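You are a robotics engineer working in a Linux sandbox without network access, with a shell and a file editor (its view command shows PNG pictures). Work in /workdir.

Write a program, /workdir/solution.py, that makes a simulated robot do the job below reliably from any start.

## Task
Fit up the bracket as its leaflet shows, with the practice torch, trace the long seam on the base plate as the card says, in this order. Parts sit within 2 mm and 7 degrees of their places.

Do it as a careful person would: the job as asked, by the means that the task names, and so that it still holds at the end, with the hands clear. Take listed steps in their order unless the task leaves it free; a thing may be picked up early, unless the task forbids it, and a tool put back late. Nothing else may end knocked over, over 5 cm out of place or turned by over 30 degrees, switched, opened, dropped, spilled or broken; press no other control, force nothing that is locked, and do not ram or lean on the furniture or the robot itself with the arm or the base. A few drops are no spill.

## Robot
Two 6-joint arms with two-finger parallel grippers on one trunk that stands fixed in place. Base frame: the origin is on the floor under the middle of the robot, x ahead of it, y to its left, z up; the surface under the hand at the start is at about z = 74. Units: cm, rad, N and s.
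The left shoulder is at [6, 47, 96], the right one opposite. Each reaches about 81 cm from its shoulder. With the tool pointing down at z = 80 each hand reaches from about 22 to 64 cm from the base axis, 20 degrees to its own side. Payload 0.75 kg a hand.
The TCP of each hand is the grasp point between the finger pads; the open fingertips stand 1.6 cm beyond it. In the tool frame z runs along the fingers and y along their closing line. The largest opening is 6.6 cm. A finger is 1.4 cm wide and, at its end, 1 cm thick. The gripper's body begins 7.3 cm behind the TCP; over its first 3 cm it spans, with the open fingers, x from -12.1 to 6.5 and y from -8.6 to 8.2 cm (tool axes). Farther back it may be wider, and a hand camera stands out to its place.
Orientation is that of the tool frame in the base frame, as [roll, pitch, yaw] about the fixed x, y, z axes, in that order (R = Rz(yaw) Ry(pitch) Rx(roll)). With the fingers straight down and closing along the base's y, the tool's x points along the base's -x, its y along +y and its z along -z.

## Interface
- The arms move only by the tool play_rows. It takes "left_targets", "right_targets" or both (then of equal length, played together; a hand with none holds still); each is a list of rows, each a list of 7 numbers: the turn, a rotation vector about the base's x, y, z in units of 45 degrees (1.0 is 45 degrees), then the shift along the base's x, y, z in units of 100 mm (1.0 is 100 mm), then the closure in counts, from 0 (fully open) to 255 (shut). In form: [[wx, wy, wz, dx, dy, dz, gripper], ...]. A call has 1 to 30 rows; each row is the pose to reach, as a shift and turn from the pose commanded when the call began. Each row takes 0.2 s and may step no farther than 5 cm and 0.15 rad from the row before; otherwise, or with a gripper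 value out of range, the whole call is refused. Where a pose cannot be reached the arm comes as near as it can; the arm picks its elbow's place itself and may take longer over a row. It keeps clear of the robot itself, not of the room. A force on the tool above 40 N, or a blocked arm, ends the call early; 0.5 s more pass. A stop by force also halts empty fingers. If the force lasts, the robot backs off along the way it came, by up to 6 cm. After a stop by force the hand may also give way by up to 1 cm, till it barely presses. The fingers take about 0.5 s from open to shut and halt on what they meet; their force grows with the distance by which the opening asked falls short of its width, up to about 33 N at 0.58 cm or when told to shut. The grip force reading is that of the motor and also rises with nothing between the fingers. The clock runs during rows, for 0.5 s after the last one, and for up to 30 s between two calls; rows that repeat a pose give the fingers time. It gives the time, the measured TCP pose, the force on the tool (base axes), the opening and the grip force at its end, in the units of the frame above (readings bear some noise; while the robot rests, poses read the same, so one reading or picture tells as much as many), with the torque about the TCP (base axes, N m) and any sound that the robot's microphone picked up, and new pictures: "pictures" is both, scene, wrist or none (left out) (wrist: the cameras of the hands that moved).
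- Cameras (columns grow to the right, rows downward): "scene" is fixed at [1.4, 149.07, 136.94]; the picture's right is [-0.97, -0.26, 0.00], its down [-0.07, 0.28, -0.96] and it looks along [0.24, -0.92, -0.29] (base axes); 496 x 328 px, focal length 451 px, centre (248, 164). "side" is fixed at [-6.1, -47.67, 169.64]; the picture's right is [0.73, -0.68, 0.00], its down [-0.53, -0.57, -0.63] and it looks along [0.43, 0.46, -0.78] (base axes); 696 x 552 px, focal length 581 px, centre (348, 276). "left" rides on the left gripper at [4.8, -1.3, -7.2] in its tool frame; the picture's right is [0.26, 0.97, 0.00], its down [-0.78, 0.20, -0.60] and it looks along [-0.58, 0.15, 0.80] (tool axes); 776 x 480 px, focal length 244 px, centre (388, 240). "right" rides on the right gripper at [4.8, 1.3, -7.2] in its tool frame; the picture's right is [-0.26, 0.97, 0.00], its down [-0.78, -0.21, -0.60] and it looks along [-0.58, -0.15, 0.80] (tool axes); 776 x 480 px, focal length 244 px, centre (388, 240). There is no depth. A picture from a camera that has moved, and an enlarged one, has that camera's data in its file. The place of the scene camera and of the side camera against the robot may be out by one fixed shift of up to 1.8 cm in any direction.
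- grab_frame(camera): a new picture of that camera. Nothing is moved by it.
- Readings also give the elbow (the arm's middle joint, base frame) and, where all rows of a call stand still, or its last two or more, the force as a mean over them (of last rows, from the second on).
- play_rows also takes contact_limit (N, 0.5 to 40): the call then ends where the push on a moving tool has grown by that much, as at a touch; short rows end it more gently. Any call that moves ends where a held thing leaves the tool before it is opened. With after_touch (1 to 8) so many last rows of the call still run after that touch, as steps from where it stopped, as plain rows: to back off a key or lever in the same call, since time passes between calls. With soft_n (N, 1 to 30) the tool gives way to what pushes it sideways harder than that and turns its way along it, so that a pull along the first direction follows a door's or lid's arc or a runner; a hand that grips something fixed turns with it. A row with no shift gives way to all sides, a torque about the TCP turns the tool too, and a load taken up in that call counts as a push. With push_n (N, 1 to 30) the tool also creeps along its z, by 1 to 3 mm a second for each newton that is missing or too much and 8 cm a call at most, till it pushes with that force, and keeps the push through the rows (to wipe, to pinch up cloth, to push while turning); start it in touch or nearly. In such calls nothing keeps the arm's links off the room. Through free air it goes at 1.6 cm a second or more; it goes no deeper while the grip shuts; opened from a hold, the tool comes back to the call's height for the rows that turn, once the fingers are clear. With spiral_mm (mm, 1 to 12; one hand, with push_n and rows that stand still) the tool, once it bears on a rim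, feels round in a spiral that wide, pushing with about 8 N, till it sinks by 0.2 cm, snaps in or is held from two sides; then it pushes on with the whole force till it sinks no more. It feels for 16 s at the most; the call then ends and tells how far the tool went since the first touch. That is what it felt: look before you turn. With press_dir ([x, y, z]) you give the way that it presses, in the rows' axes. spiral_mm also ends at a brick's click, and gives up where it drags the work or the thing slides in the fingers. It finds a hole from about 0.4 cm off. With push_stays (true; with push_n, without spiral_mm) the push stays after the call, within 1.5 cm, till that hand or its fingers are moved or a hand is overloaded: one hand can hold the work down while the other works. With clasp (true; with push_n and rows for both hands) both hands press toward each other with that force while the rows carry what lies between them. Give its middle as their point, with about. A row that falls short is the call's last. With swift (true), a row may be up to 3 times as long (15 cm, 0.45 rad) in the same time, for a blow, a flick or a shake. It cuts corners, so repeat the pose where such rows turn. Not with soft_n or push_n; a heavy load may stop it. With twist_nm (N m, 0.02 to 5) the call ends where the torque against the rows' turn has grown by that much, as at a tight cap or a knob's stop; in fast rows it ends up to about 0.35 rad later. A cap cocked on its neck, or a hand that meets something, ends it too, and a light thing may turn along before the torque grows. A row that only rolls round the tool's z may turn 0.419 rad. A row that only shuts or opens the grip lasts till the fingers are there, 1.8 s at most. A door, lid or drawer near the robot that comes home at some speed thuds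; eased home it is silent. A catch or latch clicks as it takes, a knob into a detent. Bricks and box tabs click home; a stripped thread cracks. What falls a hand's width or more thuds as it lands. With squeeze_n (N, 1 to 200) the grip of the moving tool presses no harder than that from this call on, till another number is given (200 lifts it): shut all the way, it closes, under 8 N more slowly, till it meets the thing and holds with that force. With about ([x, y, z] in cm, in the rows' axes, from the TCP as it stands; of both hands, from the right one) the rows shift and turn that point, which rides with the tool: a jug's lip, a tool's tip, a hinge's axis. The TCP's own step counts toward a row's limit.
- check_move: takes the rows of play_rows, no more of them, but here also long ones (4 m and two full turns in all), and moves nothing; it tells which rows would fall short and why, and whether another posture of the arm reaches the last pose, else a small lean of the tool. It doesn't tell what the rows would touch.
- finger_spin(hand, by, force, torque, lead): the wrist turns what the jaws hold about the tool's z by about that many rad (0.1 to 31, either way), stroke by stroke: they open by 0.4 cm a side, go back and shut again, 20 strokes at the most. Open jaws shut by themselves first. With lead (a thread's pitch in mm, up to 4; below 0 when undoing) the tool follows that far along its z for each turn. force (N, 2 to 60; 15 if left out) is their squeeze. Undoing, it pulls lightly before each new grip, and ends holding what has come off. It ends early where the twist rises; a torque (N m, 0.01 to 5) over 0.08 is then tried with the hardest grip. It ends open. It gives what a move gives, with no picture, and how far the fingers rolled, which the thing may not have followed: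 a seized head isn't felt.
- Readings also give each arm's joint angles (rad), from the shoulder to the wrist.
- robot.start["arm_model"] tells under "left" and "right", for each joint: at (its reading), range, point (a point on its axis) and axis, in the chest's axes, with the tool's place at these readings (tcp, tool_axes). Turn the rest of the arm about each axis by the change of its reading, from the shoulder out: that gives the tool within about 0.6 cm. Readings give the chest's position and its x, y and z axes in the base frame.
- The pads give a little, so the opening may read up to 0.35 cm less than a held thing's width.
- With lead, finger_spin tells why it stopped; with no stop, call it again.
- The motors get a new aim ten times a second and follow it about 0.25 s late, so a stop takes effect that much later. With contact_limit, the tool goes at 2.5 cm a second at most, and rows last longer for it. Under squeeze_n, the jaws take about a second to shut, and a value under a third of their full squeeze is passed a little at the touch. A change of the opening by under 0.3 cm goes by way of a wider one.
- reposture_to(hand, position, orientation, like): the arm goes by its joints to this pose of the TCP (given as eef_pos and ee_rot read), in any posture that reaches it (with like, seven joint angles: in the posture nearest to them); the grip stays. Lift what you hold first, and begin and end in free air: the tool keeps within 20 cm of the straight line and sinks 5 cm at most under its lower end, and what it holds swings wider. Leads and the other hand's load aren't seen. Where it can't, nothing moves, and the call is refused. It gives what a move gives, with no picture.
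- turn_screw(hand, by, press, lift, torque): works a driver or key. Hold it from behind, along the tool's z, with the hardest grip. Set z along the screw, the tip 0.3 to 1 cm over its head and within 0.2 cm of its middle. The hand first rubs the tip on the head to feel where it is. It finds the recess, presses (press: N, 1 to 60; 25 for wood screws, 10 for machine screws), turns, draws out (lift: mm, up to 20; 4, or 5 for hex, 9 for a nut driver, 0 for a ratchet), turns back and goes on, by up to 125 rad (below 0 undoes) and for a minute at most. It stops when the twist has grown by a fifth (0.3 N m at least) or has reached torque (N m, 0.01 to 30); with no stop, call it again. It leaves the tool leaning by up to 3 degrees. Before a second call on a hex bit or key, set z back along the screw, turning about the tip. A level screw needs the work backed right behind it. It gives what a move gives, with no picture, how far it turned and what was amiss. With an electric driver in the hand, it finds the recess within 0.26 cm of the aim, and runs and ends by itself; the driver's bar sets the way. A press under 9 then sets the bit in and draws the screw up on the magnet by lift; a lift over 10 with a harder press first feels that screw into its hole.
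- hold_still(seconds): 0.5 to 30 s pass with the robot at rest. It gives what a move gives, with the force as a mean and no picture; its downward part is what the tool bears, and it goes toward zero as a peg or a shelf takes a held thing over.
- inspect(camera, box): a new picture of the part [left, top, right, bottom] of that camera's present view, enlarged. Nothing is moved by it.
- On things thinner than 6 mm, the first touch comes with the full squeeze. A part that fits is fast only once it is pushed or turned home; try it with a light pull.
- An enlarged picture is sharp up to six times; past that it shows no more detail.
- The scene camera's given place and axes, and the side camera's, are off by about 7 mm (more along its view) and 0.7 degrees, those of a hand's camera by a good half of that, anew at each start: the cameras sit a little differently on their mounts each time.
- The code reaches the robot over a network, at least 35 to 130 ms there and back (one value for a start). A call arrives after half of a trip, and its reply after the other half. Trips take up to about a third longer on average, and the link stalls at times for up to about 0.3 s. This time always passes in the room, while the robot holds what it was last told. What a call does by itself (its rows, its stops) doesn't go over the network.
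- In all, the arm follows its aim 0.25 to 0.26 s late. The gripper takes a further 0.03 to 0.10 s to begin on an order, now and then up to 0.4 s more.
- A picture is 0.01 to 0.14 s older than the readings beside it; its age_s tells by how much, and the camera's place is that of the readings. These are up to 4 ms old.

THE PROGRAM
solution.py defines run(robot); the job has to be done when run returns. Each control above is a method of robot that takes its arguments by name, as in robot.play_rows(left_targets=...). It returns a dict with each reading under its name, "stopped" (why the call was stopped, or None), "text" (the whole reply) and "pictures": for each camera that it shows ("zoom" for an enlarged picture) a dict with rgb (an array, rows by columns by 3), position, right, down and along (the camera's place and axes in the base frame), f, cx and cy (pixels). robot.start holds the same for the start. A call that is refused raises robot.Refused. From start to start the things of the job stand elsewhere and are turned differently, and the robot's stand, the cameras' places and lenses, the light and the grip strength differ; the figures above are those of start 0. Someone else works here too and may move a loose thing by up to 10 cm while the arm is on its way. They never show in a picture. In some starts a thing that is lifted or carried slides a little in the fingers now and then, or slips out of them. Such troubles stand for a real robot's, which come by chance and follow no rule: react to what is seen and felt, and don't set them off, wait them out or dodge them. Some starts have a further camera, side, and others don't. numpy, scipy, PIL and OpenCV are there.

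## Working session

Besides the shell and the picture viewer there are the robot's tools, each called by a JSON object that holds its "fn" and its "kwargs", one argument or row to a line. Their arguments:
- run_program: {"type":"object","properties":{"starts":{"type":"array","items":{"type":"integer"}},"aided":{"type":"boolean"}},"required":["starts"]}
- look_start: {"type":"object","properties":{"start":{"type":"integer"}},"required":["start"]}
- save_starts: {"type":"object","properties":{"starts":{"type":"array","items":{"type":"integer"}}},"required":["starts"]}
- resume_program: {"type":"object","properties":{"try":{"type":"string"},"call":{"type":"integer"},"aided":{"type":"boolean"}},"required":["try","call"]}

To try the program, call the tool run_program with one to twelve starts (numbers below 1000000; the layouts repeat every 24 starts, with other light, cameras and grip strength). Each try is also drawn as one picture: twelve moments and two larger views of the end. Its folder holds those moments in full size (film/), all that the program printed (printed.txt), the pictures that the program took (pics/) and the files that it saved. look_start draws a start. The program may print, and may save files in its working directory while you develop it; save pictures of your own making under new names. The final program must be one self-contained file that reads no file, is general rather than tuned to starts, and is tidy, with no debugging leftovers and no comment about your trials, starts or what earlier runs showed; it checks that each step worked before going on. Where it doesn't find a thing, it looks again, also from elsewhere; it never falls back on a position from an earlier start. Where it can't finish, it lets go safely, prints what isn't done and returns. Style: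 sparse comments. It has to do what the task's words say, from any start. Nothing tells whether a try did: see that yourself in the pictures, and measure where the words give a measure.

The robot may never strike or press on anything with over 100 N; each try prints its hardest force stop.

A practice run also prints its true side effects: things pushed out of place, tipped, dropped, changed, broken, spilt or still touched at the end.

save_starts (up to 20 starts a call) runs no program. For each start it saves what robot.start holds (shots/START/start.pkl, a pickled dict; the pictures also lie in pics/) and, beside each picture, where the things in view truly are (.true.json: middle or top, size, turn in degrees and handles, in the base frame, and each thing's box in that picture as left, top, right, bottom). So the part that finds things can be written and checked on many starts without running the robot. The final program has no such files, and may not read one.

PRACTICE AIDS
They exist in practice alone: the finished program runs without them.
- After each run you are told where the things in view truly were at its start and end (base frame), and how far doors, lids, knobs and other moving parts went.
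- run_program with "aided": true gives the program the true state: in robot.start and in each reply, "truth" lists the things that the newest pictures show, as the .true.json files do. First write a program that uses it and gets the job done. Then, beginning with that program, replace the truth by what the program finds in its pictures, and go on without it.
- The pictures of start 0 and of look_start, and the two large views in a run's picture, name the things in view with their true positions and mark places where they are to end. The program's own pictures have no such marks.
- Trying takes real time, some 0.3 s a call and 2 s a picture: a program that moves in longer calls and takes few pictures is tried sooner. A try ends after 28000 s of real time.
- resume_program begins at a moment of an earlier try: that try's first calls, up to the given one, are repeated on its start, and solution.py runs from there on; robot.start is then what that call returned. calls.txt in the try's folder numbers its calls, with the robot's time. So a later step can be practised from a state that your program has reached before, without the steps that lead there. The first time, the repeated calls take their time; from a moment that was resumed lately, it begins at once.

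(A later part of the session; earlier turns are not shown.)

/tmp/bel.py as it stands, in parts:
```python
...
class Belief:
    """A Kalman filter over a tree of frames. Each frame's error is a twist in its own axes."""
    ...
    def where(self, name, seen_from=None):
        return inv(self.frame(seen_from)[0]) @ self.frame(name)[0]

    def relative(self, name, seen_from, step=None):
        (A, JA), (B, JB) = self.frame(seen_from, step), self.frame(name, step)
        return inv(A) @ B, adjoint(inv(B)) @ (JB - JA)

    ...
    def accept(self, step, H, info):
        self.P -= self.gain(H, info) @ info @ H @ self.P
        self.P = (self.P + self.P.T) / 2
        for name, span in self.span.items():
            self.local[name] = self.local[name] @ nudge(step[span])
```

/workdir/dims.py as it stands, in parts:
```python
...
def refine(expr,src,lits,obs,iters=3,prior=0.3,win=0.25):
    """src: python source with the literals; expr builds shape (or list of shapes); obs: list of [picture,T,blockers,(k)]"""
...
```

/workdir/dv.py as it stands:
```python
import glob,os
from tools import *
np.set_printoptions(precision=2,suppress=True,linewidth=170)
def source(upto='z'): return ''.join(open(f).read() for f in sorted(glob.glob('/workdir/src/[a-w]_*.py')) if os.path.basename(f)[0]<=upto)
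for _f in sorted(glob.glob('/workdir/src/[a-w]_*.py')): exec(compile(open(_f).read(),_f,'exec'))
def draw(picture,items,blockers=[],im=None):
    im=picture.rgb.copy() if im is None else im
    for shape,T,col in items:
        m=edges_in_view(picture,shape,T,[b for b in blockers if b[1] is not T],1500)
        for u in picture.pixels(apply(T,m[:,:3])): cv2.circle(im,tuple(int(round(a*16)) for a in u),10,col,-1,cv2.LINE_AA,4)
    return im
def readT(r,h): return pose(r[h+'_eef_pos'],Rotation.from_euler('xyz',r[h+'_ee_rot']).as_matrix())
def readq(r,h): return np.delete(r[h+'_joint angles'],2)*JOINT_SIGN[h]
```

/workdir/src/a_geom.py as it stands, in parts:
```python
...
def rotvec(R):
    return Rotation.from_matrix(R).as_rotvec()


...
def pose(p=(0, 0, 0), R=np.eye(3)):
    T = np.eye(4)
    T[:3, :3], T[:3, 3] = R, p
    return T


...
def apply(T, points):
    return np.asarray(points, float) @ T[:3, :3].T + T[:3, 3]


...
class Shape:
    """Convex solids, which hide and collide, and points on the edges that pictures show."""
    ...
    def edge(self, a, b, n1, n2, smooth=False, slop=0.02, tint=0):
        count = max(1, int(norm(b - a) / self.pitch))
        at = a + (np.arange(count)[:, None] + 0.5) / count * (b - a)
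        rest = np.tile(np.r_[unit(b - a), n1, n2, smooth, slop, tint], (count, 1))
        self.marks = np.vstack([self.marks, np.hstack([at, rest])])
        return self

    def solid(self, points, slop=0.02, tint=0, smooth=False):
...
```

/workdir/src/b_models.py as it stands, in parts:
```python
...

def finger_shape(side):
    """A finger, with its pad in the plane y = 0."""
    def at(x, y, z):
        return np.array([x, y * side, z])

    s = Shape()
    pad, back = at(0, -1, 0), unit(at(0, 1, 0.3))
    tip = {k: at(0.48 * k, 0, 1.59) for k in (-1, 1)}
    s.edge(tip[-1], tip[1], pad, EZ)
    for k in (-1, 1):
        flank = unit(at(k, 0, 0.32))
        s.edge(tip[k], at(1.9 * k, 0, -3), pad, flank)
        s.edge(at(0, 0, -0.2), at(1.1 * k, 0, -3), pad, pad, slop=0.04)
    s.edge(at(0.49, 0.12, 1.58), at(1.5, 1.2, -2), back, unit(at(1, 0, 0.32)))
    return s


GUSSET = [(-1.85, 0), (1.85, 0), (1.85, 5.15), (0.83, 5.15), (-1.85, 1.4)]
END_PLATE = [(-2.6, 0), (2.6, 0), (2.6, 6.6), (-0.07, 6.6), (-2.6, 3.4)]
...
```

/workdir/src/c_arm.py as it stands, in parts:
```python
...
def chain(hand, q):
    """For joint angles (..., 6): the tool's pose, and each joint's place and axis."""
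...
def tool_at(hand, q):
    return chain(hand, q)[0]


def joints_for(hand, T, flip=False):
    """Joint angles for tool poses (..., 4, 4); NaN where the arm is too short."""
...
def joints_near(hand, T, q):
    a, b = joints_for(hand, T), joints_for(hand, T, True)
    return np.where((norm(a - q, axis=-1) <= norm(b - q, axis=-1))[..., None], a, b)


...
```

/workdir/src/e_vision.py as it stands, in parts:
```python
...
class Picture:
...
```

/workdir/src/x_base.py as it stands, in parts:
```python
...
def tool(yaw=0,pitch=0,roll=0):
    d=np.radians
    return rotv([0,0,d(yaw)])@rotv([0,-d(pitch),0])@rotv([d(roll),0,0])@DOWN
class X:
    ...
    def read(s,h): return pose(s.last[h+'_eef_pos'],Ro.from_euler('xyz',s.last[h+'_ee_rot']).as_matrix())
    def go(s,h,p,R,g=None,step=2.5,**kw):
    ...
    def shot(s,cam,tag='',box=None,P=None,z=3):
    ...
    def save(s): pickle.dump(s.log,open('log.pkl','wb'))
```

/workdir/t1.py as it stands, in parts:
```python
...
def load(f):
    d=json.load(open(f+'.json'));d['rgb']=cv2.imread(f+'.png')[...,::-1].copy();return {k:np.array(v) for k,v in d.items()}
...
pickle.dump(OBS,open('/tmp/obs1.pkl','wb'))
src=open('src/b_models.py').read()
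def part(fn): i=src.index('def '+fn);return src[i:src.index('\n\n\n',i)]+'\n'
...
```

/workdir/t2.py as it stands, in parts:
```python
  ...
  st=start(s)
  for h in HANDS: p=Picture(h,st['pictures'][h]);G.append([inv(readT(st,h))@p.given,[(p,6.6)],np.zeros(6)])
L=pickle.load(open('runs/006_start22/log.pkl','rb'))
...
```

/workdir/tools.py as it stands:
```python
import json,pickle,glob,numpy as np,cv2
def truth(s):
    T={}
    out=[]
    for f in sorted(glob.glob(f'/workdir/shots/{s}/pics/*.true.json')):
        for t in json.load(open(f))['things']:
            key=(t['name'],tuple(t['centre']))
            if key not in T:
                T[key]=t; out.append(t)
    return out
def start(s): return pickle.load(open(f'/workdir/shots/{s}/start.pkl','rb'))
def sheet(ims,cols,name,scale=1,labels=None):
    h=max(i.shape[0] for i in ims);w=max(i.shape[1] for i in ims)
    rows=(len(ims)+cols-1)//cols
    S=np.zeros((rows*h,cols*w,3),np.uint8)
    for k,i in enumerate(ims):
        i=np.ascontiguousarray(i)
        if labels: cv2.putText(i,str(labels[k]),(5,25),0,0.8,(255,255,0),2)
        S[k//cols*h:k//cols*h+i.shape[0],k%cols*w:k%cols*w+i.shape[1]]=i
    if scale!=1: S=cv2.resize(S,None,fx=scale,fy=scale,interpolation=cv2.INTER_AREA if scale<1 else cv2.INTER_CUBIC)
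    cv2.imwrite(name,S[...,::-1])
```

View /tmp/a.png

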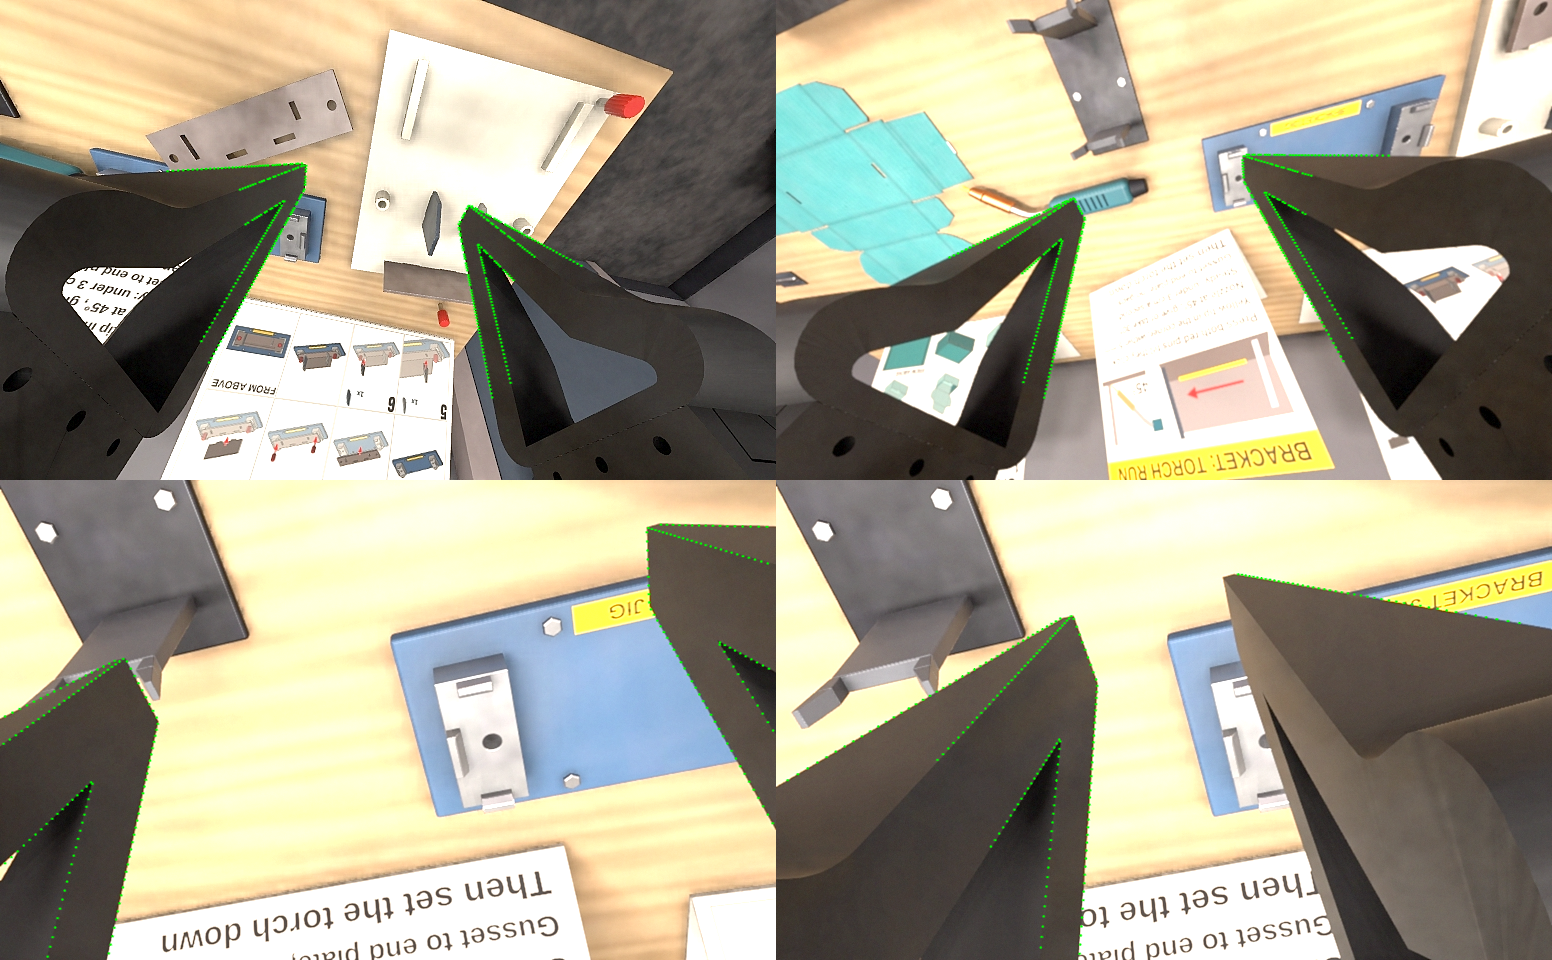

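```bash
cd /workdir; python3 - <<'EOF'
s=open('src/b_models.py').read()
i=s.index('def finger_shape');j=s.index('GUSSET =')
s=s[:i]+'''def finger_shape(side):
    """A finger, with its pad in the plane y = 0."""
    p = np.array([[0.94, -0.01, 1.47], [-0.04, -0.03, 1.43], [-2.165, 0.56, -4.5], [1.67, 0.44, -2.5],
                  [0.305, 0.17, -0.285], [-1.19, 0.575, -4.5], [0.74, 0.395, -2.5], [0.91, 0.14, 1.55],
                  [1.72, 1.9, -2.5], [-0.04, 0.14, 1.5], [-2.6, 0.7, -5.8], [-2.6, 2.6, -5.8], [1.9, 0.6, -3.5],
                  [1.9, 2.3, -3.5]]) * [1, side, 1]
    s = Shape()
    for a, b in ((0, 1), (1, 2), (0, 3), (4, 5), (4, 6)):
        s.edge(p[a], p[b], -EY * side, -EY * side)
    s.edge(p[7], p[8], EX, EX)
    return s, Shape().solid(p, None).solid(KNUCKLE * [1, side, 1], None)


KNUCKLE = np.array([[x, y, z] for x, z in ((1.8, -3.3), (2.65, -4.6), (2.7, -5.5), (2.3, -6.3), (1.6, -7.3), (-2.6, -7.3),
                                           (-2.6, -5.5)) for y in (0.65, 2.6)])
FINGERS = {side: finger_shape(side) for side in (-1, 1)}
'''+s[j:]
open('src/b_models.py','w').write(s)
EOF
cat src/x_base.py - > solution.py <<'EOF'
def run(robot):
    x=X(robot);rng=np.random.default_rng(1)
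    x.go('left',[30,35,105],tool())
    x.go('right',[42,-19,100],tool())
    x.shot('right','f');x.shot('right','fz',box=[260,140,520,300])
    p=np.array([45,-18,86.])
    x.go('right',p,tool(0,5));x.shot('right','s')
    for ax in range(3):
        for d in (1,1,-1,-1,-1,1):
            p[ax]+=d*0.8;x.go('right',p,tool(0,5));x.shot('right','s')
    for k in range(22):
        R=tool(rng.uniform(-60,70),rng.uniform(-15,30),rng.uniform(-20,30))
        p=np.array([51,-19,76])-R@np.array([-7,0,10])*rng.uniform(1,1.5)
        p[2]=max(p[2],85);p[0]=min(p[0],48)
        x.go('right',p,R);x.shot('right','b')
    x.go('right',[30,-35,105],tool())
    for k in range(18):
        R=tool(rng.uniform(-90,40),rng.uniform(-15,35),rng.uniform(-30,20))
        p=np.array([40,10,76])-R@np.array([-7,0,10])*rng.uniform(1.2,1.8)
        p[2]=max(p[2],88);p[0]=min(p[0],46)
        x.go('left',p,R);x.shot('left','b')
        if k==0: x.shot('left','fz',box=[260,140,520,300])
    x.save()
EOF
```

```text
(no output)
```

{"fn": "run_program", "kwargs": {
  "starts": [22,10]
}}

```text
start 22: the program ran to its end; ended at 164 s after 124 calls; force stops 0; side effects: none; picture: runs/008_start22/film.png
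truly, at the start (base frame, cm): base plate middle [32.3, 12.1, 76.7], turned -96.0 degrees; web plate middle [53.6, 9.8, 77.9], turned -96.0 degrees; small gusset middle [43.6, 14.1, 77.5], turned -6.0 degrees; end plate middle [43.3, 7.7, 78.2], turned -6.0 degrees; red lock pin middle [47.9, 3.8, 77.4], turned 18.0 degrees; red lock pin middle [62.3, 17.7, 76.2], turned -176.0 degrees; practice torch middle [36.4, -21.9, 75.5], turned 152.0 degrees; cream parts board middle [41.7, 11.0, 75.7], turned -96.0 degrees; torch run card middle [70.7, -40.8, 87.3], turned -90.0 degrees
truly, at the end (base frame, cm): base plate middle [32.3, 12.1, 76.7], turned -96.0 degrees; web plate middle [53.6, 9.8, 77.9], turned -96.0 degrees; small gusset middle [43.6, 14.1, 77.5], turned -6.0 degrees; end plate middle [43.3, 7.7, 78.2], turned -6.0 degrees; red lock pin middle [47.9, 3.8, 77.4], turned 18.0 degrees; red lock pin middle [62.3, 17.7, 76.2], turned -176.0 degrees; practice torch middle [36.4, -21.9, 75.5], turned 152.0 degrees; cream parts board middle [41.7, 11.0, 75.7], turned -96.0 degrees
truly, parts that move: teal mailer left inner wall turns from 90 (shut) to 0 (open) degrees: -0 at the start, -0 to -0 on the way, -0 at the end

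start 10: the program ran to its end; ended at 164 s after 124 calls; force stops 0; side effects: none; picture: runs/008_start10/film.png
truly, at the start (base frame, cm): base plate middle [34.0, 10.2, 76.7], turned -93.0 degrees; web plate middle [55.4, 9.0, 77.9], turned -93.0 degrees; small gusset middle [45.2, 12.8, 77.5], turned -3.0 degrees; end plate middle [45.3, 6.4, 78.2], turned -3.0 degrees; red lock pin middle [52.0, 25.9, 76.2], turned -128.0 degrees; red lock pin middle [36.3, -10.1, 76.2], turned 58.0 degrees; practice torch middle [36.1, -28.3, 75.5], turned -41.0 degrees; cream parts board middle [43.4, 9.7, 75.7], turned -93.0 degrees
truly, at the end (base frame, cm): base plate middle [34.0, 10.2, 76.7], turned -93.0 degrees; web plate middle [55.4, 9.0, 77.9], turned -93.0 degrees; small gusset middle [45.2, 12.8, 77.5], turned -3.0 degrees; end plate middle [45.3, 6.4, 78.2], turned -3.0 degrees; red lock pin middle [52.0, 25.9, 76.2], turned -128.0 degrees; red lock pin middle [36.3, -10.1, 76.2], turned 58.0 degrees; practice torch middle [36.1, -28.3, 75.5], turned -41.0 degrees; cream parts board middle [43.4, 9.7, 75.7], turned -93.0 degrees
truly, parts that move: teal mailer left inner wall turns from 90 (shut) to 0 (open) degrees: -0 at the start, -0 to -0 on the way, -0 at the end; teal mailer left outer wall turns from 90 (shut) to 0 (open) degrees: -0 at the start, -0 to -0 on the way, -0 at the end
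```

```bash
cd /workdir; cat > t3.py <<'EOF'
from dv import *
import sys
rng=np.random.default_rng(0)
OUT={}
for s,bp,by,jp in ((22,[41.7,11,74],-96,[52,-19,74]),(10,[43.4,9.7,74],-93,[52,-18,74])):
    L=pickle.load(open(f'runs/008_start{s}/log.pkl','rb'))
    b=Belief();st=start(s)
    b.put('jig',None,pose(jp,rot(EZ*rad(-90))),[1e-4,1e-4,.1],[1,1,1e-3])
    b.put('board',None,pose(bp,rot(EZ*rad(by))),[1e-4,1e-4,.005],[.03,.03,1e-3])
    for n in ON_BOARD: b.put(n,'board',ON_BOARD[n],0.005,0.03)
    for h in HANDS:
        b.put(h,None,np.eye(4),1,1);b.put(h+' camera',h,inv(readT(st,h))@Picture(h,st['pictures'][h]).given,0.005,0.35)
        for k in (-1,1): b.parent[h+str(k)]=h;b.local[h+str(k)]=pose([0,3.3*k,0])
    M0={h:b.local[h+' camera'].copy() for h in HANDS}
    for l in L:
        if l['tag'][0]=='f':
            h=l['cam'];sh,up=fit(b,Picture(h,l['pic']),{h+str(k):FINGERS[k][0] for k in (-1,1)},lambda s:[],rng);b.accept(*up)
    for h in HANDS: X=inv(M0[h])@b.local[h+' camera'];print(h,np.degrees(rotvec(X[:3,:3])),M0[h][:3,:3]@X[:3,3])
    for rep in range(2):
      R=[]
      for l in L:
        if l['box'] is not None: continue
        h=l['cam'];p=Picture(h,l['pic']);Tr=readT(l['read'],h);Tr2=p.given@inv(M0[h])
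        b.put(h,None,Tr,0.04,0.6)
        names=['jig','board','base','web','end','gusset']
        def blockers(step): return [(0,(FINGERS[k][1],b.relative(h+str(k),h+' camera',step)[0],0.12)) for k in (-1,1)]+[(m,(SHAPES[m],b.relative(m,h+' camera',step)[0],-0.02)) for m in names]
        sh,up=fit(b,p,{n:SHAPES[n] for n in names},blockers,rng);b.accept(*up)
        q=np.average([v[0] for v in sh.values()],weights=[v[1] for v in sh.values()])
        E=inv(Tr)@b.where(h);sd=np.sqrt(np.diag(b.P)[b.span[h]])
        R.append(dict(h=h,tag=l['tag'],q=readq(l['read'],h),Tr=Tr,T=b.where(h),share=q,cmd=l['cmd'][h],sd=sd,Tr2=Tr2))
        if rep and s==22 and l['tag']=='s': print(l['tag'],'%.2f'%q,Tr[:3,3],readq(l['read'],h),np.degrees(rotvec(E[:3,:3])),E[:3,3],gap(Tr,Tr2)[0].round(2))
    print(b.where('jig')[:3,3],np.degrees(rotvec(b.where('jig')[:3,:3])),np.round([r['share'] for r in R],2))
    OUT[s]=R
pickle.dump(OUT,open('/tmp/cal.pkl','wb'))
EOF
python3 t3.py
```

```text
left [ 0.    0.19 -0.08] [ 0.38  0.13 -0.74]
right [-0.35 -0.14 -0.14] [-0.52 -0.24  0.28]
s 0.83 [ 45.   -17.84  86.53] [ 0.66  0.52  1.49 -0.05  1.05  0.68] [ 0.3   0.88 -0.04] [-0.03 -0.17  0.15] 0.02
s 0.83 [ 45.49 -18.2   86.04] [ 0.65  0.53  1.48 -0.06  1.05  0.68] [0.41 0.94 0.01] [-0.04 -0.12  0.14] 0.03
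s 0.83 [ 46.25 -18.15  86.02] [ 0.64  0.55  1.45 -0.06  1.07  0.67] [ 0.32  0.83 -0.15] [-0.02 -0.16  0.12] 0.02
s 0.84 [ 45.74 -18.3   85.51] [ 0.65  0.55  1.47 -0.06  1.06  0.67] [ 0.35  0.89 -0.11] [-0.03 -0.16  0.14] 0.02
s 0.87 [ 44.79 -18.49  84.72] [ 0.65  0.55  1.51 -0.06  1.04  0.68] [ 0.3   0.82 -0.09] [ 0.   -0.15  0.15] 0.02
s 0.86 [ 44.   -18.37  84.8 ] [ 0.67  0.53  1.54 -0.06  1.03  0.69] [ 0.37  0.72 -0.13] [ 0.   -0.14  0.16] 0.04
s 0.85 [ 44.52 -18.35  85.22] [ 0.66  0.53  1.52 -0.06  1.04  0.69] [ 0.45  0.75 -0.01] [-0.01 -0.12  0.13] 0.03
s 0.85 [ 44.8  -17.68  85.97] [ 0.67  0.53  1.49 -0.06  1.05  0.69] [ 0.38  0.84 -0.05] [-0.03 -0.14  0.14] 0.03
s 0.84 [ 44.77 -16.78  86.16] [ 0.68  0.54  1.47 -0.06  1.06  0.71] [ 0.34  0.87 -0.07] [-0.04 -0.15  0.14] 0.02
s 0.85 [ 44.71 -17.25  85.77] [ 0.68  0.54  1.48 -0.06  1.06  0.7 ] [ 0.39  0.75 -0.06] [ 0.   -0.16  0.14] 0.03
s 0.87 [ 44.7  -18.12  85.16] [ 0.66  0.54  1.5  -0.06  1.05  0.69] [ 0.37  0.76 -0.04] [-0.   -0.17  0.13] 0.03
s 0.86 [ 44.72 -18.98  84.81] [ 0.65  0.53  1.52 -0.06  1.04  0.68] [ 0.34  0.79 -0.05] [ 0.   -0.15  0.14] 0.02
s 0.86 [ 44.64 -18.55  85.04] [ 0.66  0.53  1.52 -0.06  1.04  0.68] [ 0.33  0.82 -0.03] [ 0.   -0.13  0.12] 0.02
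s 0.86 [ 44.51 -18.63  85.27] [ 0.66  0.53  1.51 -0.06  1.06  0.68] [ 0.36  0.7  -0.11] [-0.   -0.14  0.12] 0.03
s 0.86 [ 44.59 -18.57  85.94] [ 0.66  0.53  1.5  -0.06  1.09  0.68] [ 0.32  0.81 -0.01] [ 0.01 -0.15  0.1 ] 0.03
s 0.85 [ 44.82 -18.37  86.03] [ 0.66  0.53  1.5  -0.06  1.07  0.68] [0.42 0.84 0.02] [-0.01 -0.13  0.14] 0.03
s 0.85 [ 44.85 -18.29  85.73] [ 0.66  0.53  1.51 -0.06  1.05  0.68] [0.39 0.83 0.04] [-0.02 -0.15  0.15] 0.04
s 0.84 [ 44.96 -18.18  85.55] [ 0.66  0.53  1.51 -0.06  1.03  0.69] [ 0.39  0.86 -0.08] [-0.04 -0.15  0.13] 0.01
s 0.84 [ 44.8  -18.33  85.51] [ 0.66  0.53  1.51 -0.06  1.04  0.69] [ 0.44  0.78 -0.09] [-0.01 -0.13  0.12] 0.02
[ 51.51 -19.04  74.  ] [ -0.     0.   -90.25] [0.83 0.83 0.83 0.83 0.84 0.87 0.86 0.85 0.85 0.84 0.85 0.87 0.86 0.86 0.86 0.86 0.85 0.85 0.84 0.84 0.76 0.77 0.84 0.83 0.85 0.83 0.81 0.84 0.82 0.84 0.86 0.82 0.81
 0.82 0.8  0.78 0.83 0.85 0.82 0.83 0.87 0.84 0.83 0.83 0.75 0.83 0.83 0.83 0.8  0.78 0.78 0.82 0.8  0.75 0.83 0.77 0.81 0.83 0.72 0.78]
left [ 0.    0.04 -0.08] [-0.21  0.05  0.09]
right [-0.25 -0.03  0.3 ] [ 0.05  0.02 -0.17]
[ 51.94 -19.01  74.  ] [ -0.    -0.   -89.11] [0.76 0.79 0.79 0.79 0.79 0.8  0.8  0.81 0.8  0.8  0.8  0.8  0.81 0.81 0.8  0.8  0.79 0.79 0.79 0.79 0.73 0.74 0.41 0.77 0.77 0.77 0.74 0.74 0.76 0.76 0.76 0.76 0.69
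 0.74 0.73 0.74 0.8  0.76 0.81 0.77 0.8  0.83 0.84 0.85 0.78 0.85 0.82 0.84 0.8  0.8  0.81 0.81 0.8  0.82 0.85 0.8  0.81 0.85 0.78 0.81]
```

```bash
cd /workdir; cat > t4.py <<'EOF'
from dv import *
OUT=pickle.load(open('/tmp/cal.pkl','rb'))
def torques(h,q):
    T,P,A=chain(h,q);g=np.array([0,0,-9.81])
    coms=[(1,(P[1]+P[2])/2,0.8),(2,(P[2]+P[3])/2,0.32),(3,(P[3]+P[4])/2,0.41),(4,(P[4]+P[5])/2,0.12),(5,apply(T,[-1.2,0,-9.5]),0.7)]
    return np.array([sum(A[j]@np.cross((c-P[j])/100,m*g) for k,c,m in coms if k>=j) for j in range(6)])
for s in OUT:
  for h in HANDS:
    R=[r for r in OUT[s] if r['h']==h and r['tag']!='s' and r['share']>.6]
    print(s,h)
    rows=[]
    for r in R:
        q=joints_near(h,r['Tr'],r['q']);e=joints_near(h,r['T'],q)-q;E=inv(r['Tr'])@r['T']
        rows.append(np.r_[torques(h,q),np.degrees(e),r['T'][:3,3]-r['Tr'][:3,3]])
    rows=np.array(rows)
    if (s,h) in ((22,'right'),(10,'left')): print(rows[np.argsort(rows[:,4])][:,1:])
    else: print(rows.mean(0)[6:],rows.std(0)[6:])
EOF
python3 t4.py
```

```text
22 left
[-0.35 -0.36  0.7  -0.27 -1.68 -0.17 -0.1  -0.33 -0.08] [0.12 0.25 0.5  0.3  0.32 0.35 0.2  0.12 0.13]
22 right
[[ 8.11  3.39 -0.22 -0.21  0.03 -0.28  0.29 -0.31  0.7   0.74 -0.71 -0.09 -0.03  0.03]
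 [ 6.61  2.99 -0.39 -0.17  0.03 -0.17  0.21 -0.56  0.62  1.19 -0.47  0.01  0.14  0.27]
 [ 8.31  3.41  0.35 -0.16 -0.01 -0.09  0.23  0.08 -0.2   0.62 -0.07 -0.06 -0.33 -0.17]
 [ 8.68  3.56  0.14 -0.13 -0.01 -0.32  0.74 -1.17  0.24  1.55 -0.74  0.02 -0.27 -0.06]
 [ 5.91  2.85  0.32 -0.11 -0.02 -0.08  0.41 -0.19 -0.44  0.92  0.42  0.14 -0.32 -0.1 ]
 [ 7.27  3.23  0.39 -0.1   0.01 -0.1   0.43 -0.13 -0.5   0.9   0.24  0.09 -0.4  -0.19]
 [ 4.91  2.7  -0.26 -0.09  0.03 -0.01  0.11 -0.16  1.15  0.69 -1.    0.01  0.29  0.16]
 [ 7.41  3.46 -0.24 -0.08  0.02 -0.23  0.41 -0.46  0.55  0.82 -0.64 -0.04 -0.01 -0.  ]
 [ 7.17  3.36 -0.23 -0.03  0.03 -0.16  0.44 -0.64  0.51  0.93 -0.48 -0.01  0.06  0.03]
 [ 6.96  3.24  0.3  -0.02 -0.01 -0.07  0.73 -0.78 -0.13  1.31  0.1   0.09 -0.21 -0.19]
 [ 8.05  3.5   0.21 -0.01  0.   -0.37  0.62 -0.97  0.35  1.46 -0.72  0.08 -0.29 -0.11]
 [ 6.62  3.16  0.32 -0.01  0.02 -0.14  0.63 -0.57 -0.33  1.25  0.17  0.2  -0.33 -0.2 ]
 [ 7.24  3.37 -0.18  0.01  0.02 -0.14  0.44 -0.75  0.51  1.2  -0.39 -0.06  0.06  0.04]
 [ 6.75  3.49 -0.07  0.02  0.01 -0.28  0.37 -0.43  0.66  0.8  -0.73 -0.07 -0.02 -0.04]
 [ 7.03  3.57 -0.17  0.04  0.02 -0.08  0.4  -0.57  0.15  0.82 -0.4  -0.01  0.   -0.02]
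 [ 6.64  3.26 -0.26  0.04  0.01 -0.17  0.45 -0.69  0.61  1.26 -0.53 -0.06  0.12  0.03]
 [ 6.72  3.42  0.09  0.05 -0.01 -0.31  0.49 -0.71  0.61  1.11 -0.67 -0.02 -0.1  -0.06]
 [ 6.74  3.79  0.05  0.07  0.   -0.35  0.8  -1.23  0.42  1.49 -0.82  0.09 -0.1   0.02]
 [ 6.17  3.39 -0.15  0.11  0.01 -0.17  0.47 -0.63  0.68  1.02 -0.62 -0.04  0.1  -0.02]
 [ 5.82  3.2  -0.05  0.27  0.03 -0.35  0.45 -0.57  0.47  0.96 -0.73  0.07 -0.07 -0.11]
 [ 4.86  3.04 -0.08  0.3   0.01 -0.07  0.27 -0.36  0.29  0.78 -0.26 -0.06  0.06 -0.06]
 [ 5.3   2.99 -0.08  0.32  0.01  0.07  0.35 -0.4   0.23  0.58 -0.05 -0.04  0.15 -0.1 ]
 [ 4.77  2.87  0.05  0.35 -0.01  0.11  0.6  -0.12 -3.51  0.33  3.76  0.13 -0.19 -0.28]]
10 left
[[ 9.16  3.44 -0.33 -0.24  0.01  1.12   nan   nan   nan   nan   nan  0.49  0.84  0.31]
 [ 7.65  3.45 -0.18 -0.18  0.03  0.93  1.68 -2.91 -0.34  4.26  3.06  0.37  0.54  0.29]
 [ 4.48  2.88  0.36 -0.15 -0.03 -0.17  1.35 -1.38 -1.17  2.89  2.66 -0.22 -0.75  0.22]
 [ 5.32  2.92 -0.35 -0.13  0.01  1.37  1.34 -2.17 -0.63  3.61  3.69  1.17  0.54  0.18]
 [ 7.11  3.44  0.2  -0.13 -0.02  0.58  1.73 -2.75 -0.51  4.27  2.5   0.02  0.31  0.3 ]
 [ 7.08  3.3   0.29 -0.12 -0.03  0.41  1.27 -1.93 -0.68  3.62  2.37 -0.25  0.12  0.19]
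 [ 7.1   3.41 -0.23 -0.11  0.02  1.13  1.64 -2.72 -0.4   4.26  3.31  0.58  0.61  0.17]
 [ 6.23  3.36  0.25 -0.07 -0.03  0.35  1.24 -1.8  -0.65  3.48  2.35 -0.25  0.06  0.19]
 [ 5.42  3.1  -0.34 -0.05  0.01  1.37  1.28 -2.06 -0.59  3.47  3.61  1.07  0.61  0.1 ]
 [ 5.81  3.1   0.27 -0.04 -0.02  0.22  1.26 -1.66 -0.6   3.41  2.44 -0.33 -0.15  0.05]
 [ 5.98  3.38  0.19  0.   -0.02  0.39  1.27 -1.84 -0.45  3.52  2.43 -0.19  0.14  0.11]
 [ 5.51  3.15  0.25  0.02 -0.03  0.26  1.29 -1.79 -0.41  3.31  2.29 -0.22 -0.17  0.08]
 [ 6.9   3.4  -0.1   0.03  0.    1.05  1.47 -2.35 -0.55  4.09  3.21  0.42  0.63 -0.05]
 [ 6.1   3.37 -0.08  0.07  0.01  0.81  1.53 -2.2  -0.52  3.79  2.95  0.22  0.48 -0.05]
 [ 5.38  3.37 -0.07  0.15  0.01  0.94  1.53 -2.13 -0.79  3.65  3.23  0.26  0.43 -0.1 ]
 [ 6.41  3.36 -0.07  0.18 -0.02  0.96  1.51 -2.4  -0.57  4.29  3.08  0.4   0.54 -0.28]
 [ 4.43  3.16 -0.01  0.37  0.01  0.76  1.64 -1.89 -1.4   3.32  3.66  0.18  0.27 -0.49]
 [ 3.47  3.07  0.    0.42 -0.02  0.65  1.71 -1.77 -1.48  3.05  3.61  0.05 -0.   -0.47]]
10 right
[ 1.32  0.06 -0.19 -2.89 -1.19  4.59  0.13  0.55  0.02] [0.19 0.49 0.8  0.99 0.94 1.02 0.23 0.42 0.32]
```

```bash
cd /workdir; cat > t5.py <<'EOF'
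exec(open('t4.py').read().split('for s in OUT')[0])
def feats(h,r,use):
    q=joints_near(h,r['Tr'],r['q']);T,P,A=chain(h,q);tau=torques(h,q);R=T[:3,:3]
    J=np.r_[R.T@A.T,R.T@np.cross(A,T[:3,3]-P).T]
    F=[]
    if 'o' in use: F.append(J*0.015)
    if 'c' in use: F.append(J*(tau-[0,7,3.3,0,0,0])*[0,.002,.003,.02,.02,.02])
    if 'p' in use: F.append((J*np.tanh(tau/0.05)*0.01)[:,3:])
    if 't' in use: F.append(np.diag([.04]*3+[.2]*3))
    if 'w' in use: F.append(np.kron(np.eye(2),R.T)*([.03]*3+[.3]*3))
    if 'r' in use:
        Ro=J.copy();Ro[3:]=0;F.append(Ro*0.02)
    return np.hstack(F)
sig=np.array([.002]*3+[.05]*3)
for use in ('o','t','w','ot','ow','or','otp','otc','otpc','orpc','owpc','otpcwr'):
    out=[]
    for s in OUT:
      for h in HANDS:
        R=[r for r in OUT[s] if r['h']==h and r['tag']!='s' and r['share']>.6]
        F=np.array([feats(h,r,use)/sig[:,None] for r in R]);E=[inv(r['Tr'])@r['T'] for r in R];y=np.array([np.r_[rotvec(e[:3,:3]),e[:3,3]]/sig for e in E])
        res=[]
        for k in range(len(R)):
            A=np.delete(F,k,0).reshape(-1,F.shape[2]);x=np.linalg.solve(A.T@A+np.eye(A.shape[1]),A.T@np.delete(y,k,0).ravel());res.append((y[k]-F[k]@x)*sig)
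        res=np.array(res);out+=[np.degrees(np.median(norm(res[:,:3],axis=1))),np.median(norm(res[:,3:],axis=1))]
        if use=='otpc': print('   ',s,h,np.degrees(x[:6]*.015),x[6:12],x[12:15],x[15:]*([2.3]*3+[.2]*3))
    print(use,np.array(out))
EOF
python3 t5.py
```

```text
o [0.19 0.1  0.28 0.13 0.23 0.28 0.73 0.13]
t [1.35 0.34 1.03 0.2  2.74 0.61 3.32 0.68]
w [0.83 0.23 0.77 0.21 1.98 0.55 2.98 0.52]
ot [0.14 0.09 0.21 0.08 0.21 0.18 0.27 0.12]
ow [0.15 0.06 0.26 0.09 0.22 0.08 0.36 0.13]
or [0.18 0.1  0.32 0.1  0.2  0.29 0.5  0.13]
otp [0.14 0.08 0.22 0.08 0.24 0.17 0.27 0.12]
otc [0.16 0.06 0.23 0.09 0.25 0.15 0.25 0.11]
    22 left [-0.27 -0.29  0.53 -0.36 -1.58 -0.01] [ 0.    0.14  1.16  0.37 -0.02 -0.01] [-0.01 -0.05 -0.12] [-0.11  0.   -0.04  0.03 -0.03  0.03]
    22 right [-0.24  0.43 -0.57  0.46  1.21 -0.07] [ 0.    0.2  -1.   -0.25 -0.35 -0.03] [ 0.04  0.14 -0.24] [ 0.01 -0.32 -0.48 -0.08  0.04  0.02]
    10 left [ 0.8   0.88 -1.6  -0.56  3.77  0.36] [ 0.   -0.68 -2.01 -0.45 -0.64  0.01] [0.15 0.21 0.22] [-0.    0.02  2.58 -0.24 -0.14  0.15]
    10 right [ 1.61 -0.06  0.1  -3.37 -1.63  0.63] [0.   0.18 0.28 0.9  0.49 0.05] [-0.12 -0.05 -0.05] [-0.57  0.52  4.5  -0.1  -0.05 -0.06]
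otpc [0.16 0.06 0.22 0.09 0.3  0.13 0.25 0.11]
orpc [0.15 0.06 0.29 0.09 0.41 0.2  0.4  0.12]
owpc [0.15 0.06 0.25 0.1  0.25 0.08 0.33 0.13]
otpcwr [0.13 0.05 0.23 0.09 0.19 0.05 0.24 0.11]
```

```bash
cd /workdir
python3 -c "
import dv;open('solution.py','w').write(dv.source('c'))"; cat >> solution.py <<'EOF'
import pickle
def run(robot):
    rng=np.random.default_rng(0);log=[]
    robot.play_rows(left_targets=[[0,0,0,-0.05*(k+1),0.3*(k+1),0,0] for k in range(10)])
    h='right';D=np.diag([-1.,1,-1])
    rd=lambda r:pose(r[h+'_eef_pos'],Rotation.from_euler('xyz',r[h+'_ee_rot']).as_matrix())
    for p in ([50,-18,88],[36,-25,90]):
        r=robot.reposture_to(hand=h,position=p,orientation=[np.pi,0,np.pi]);C=pose(p,D);q0=joints_for(h,C);q=q0.copy()
        for k in range(70):
            qn=q0+rng.uniform(-1,1,6)*(0.05 if k<35 else 0.025)
            n=[1,3,6][k%3];Ts=tool_at(h,q+(qn-q)*np.arange(1,n+1)[:,None]/n)
            if n==1 and gap(Ts[0],C)[1]+gap(Ts[0],C)[0]*.03>0.14: n=3;Ts=tool_at(h,q+(qn-q)*np.arange(1,n+1)[:,None]/n)
            r=robot.play_rows(right_targets=[list(np.r_[rotvec(T[:3,:3]@C[:3,:3].T)/(np.pi/4),(T[:3,3]-C[:3,3])/10,0]) for T in Ts])
            C=Ts[-1];q=qn;a=joints_for(h,rd(r));f=r[h+'_contact_force']
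            b=a
            if k%2: r=robot.hold_still(seconds=1.5);b=joints_for(h,rd(r))
            log.append((n,q,a,b,f))
    pickle.dump(log,open('log.pkl','wb'))
EOF
```

```text
(no output)
```

{"fn": "run_program", "kwargs": {
  "starts": [22,10]
}}

```text
start 22: the program ran to its end; ended at 350 s after 213 calls; force stops 0; side effects: none; picture: runs/009_start22/film.png
truly, at the start (base frame, cm): base plate middle [32.3, 12.1, 76.7], turned -96.0 degrees; web plate middle [53.6, 9.8, 77.9], turned -96.0 degrees; small gusset middle [43.6, 14.1, 77.5], turned -6.0 degrees; end plate middle [43.3, 7.7, 78.2], turned -6.0 degrees; red lock pin middle [47.9, 3.8, 77.4], turned 18.0 degrees; red lock pin middle [62.3, 17.7, 76.2], turned -176.0 degrees; practice torch middle [36.4, -21.9, 75.5], turned 152.0 degrees; cream parts board middle [41.7, 11.0, 75.7], turned -96.0 degrees; torch run card middle [70.7, -40.8, 87.3], turned -90.0 degrees
truly, at the end (base frame, cm): base plate middle [32.3, 12.1, 76.7], turned -96.0 degrees; web plate middle [53.6, 9.8, 77.9], turned -96.0 degrees; small gusset middle [43.6, 14.1, 77.5], turned -6.0 degrees; end plate middle [43.3, 7.7, 78.2], turned -6.0 degrees; red lock pin middle [47.9, 3.8, 77.4], turned 18.0 degrees; red lock pin middle [62.3, 17.7, 76.2], turned -176.0 degrees; practice torch middle [36.4, -21.9, 75.5], turned 152.0 degrees; torch run card middle [70.7, -40.8, 87.3], turned -90.0 degrees; cream parts board middle [41.7, 11.0, 75.7], turned -96.0 degrees
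truly, parts that move: teal mailer left inner wall turns from 90 (shut) to 0 (open) degrees: -0 at the start, -0 to -0 on the way, -0 at the end

start 10: the program ran to its end; ended at 346 s after 213 calls; force stops 0; side effects: none; picture: runs/009_start10/film.png
truly, at the start (base frame, cm): base plate middle [34.0, 10.2, 76.7], turned -93.0 degrees; web plate middle [55.4, 9.0, 77.9], turned -93.0 degrees; small gusset middle [45.2, 12.8, 77.5], turned -3.0 degrees; end plate middle [45.3, 6.4, 78.2], turned -3.0 degrees; red lock pin middle [52.0, 25.9, 76.2], turned -128.0 degrees; red lock pin middle [36.3, -10.1, 76.2], turned 58.0 degrees; practice torch middle [36.1, -28.3, 75.5], turned -41.0 degrees; cream parts board middle [43.4, 9.7, 75.7], turned -93.0 degrees
truly, at the end (base frame, cm): base plate middle [34.0, 10.2, 76.7], turned -93.0 degrees; web plate middle [55.4, 9.0, 77.9], turned -93.0 degrees; small gusset middle [45.2, 12.8, 77.5], turned -3.0 degrees; end plate middle [45.3, 6.4, 78.2], turned -3.0 degrees; red lock pin middle [52.0, 25.9, 76.2], turned -128.0 degrees; red lock pin middle [36.3, -10.1, 76.2], turned 58.0 degrees; practice torch middle [36.1, -28.3, 75.5], turned -41.0 degrees; cream parts board middle [43.4, 9.7, 75.7], turned -93.0 degrees
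truly, parts that move: teal mailer left inner wall turns from 90 (shut) to 0 (open) degrees: -0 at the start, -0 to -0 on the way, -0 at the end
```

```bash
cd /workdir; cat > t6.py <<'EOF'
from dv import *
S=np.full((4*250,6*330,3),255,'u1')
for row,(s,half) in enumerate(itertools.product((22,10),(0,1))):
    L=pickle.load(open(f'runs/009_start{s}/log.pkl','rb'))[half*70:half*70+70]
    n=np.array([l[0] for l in L]);q,a,b=(np.array([l[k] for l in L]) for k in (1,2,3))
    for j in range(6):
        mv=(a[1:,j]-b[:-1,j]);e=(q-a)[1:,j];e2=(q-b)[1:,j];ox,oy=j*330+165,row*250+125
        cv2.line(S,(ox-150,oy),(ox+150,oy),(200,200,200));cv2.line(S,(ox,oy-120),(ox,oy+120),(200,200,200))
        for t in (-2,-1,1,2): cv2.line(S,(ox-5,oy+40*t),(ox+5,oy+40*t),(0,0,0))
        for m,x,y,k in zip(mv,e,e2,n[1:]):
            P=(int(ox+m*2000),int(oy-x*4000));cv2.circle(S,P,3,{1:(0,0,255),3:(0,160,0),6:(255,0,0)}[k],-1);cv2.line(S,P,(P[0],int(oy-y*4000)),(0,0,0))
cv2.imwrite('/tmp/a.png',S)
EOF
python3 t6.py
```

```text
(no output)
```

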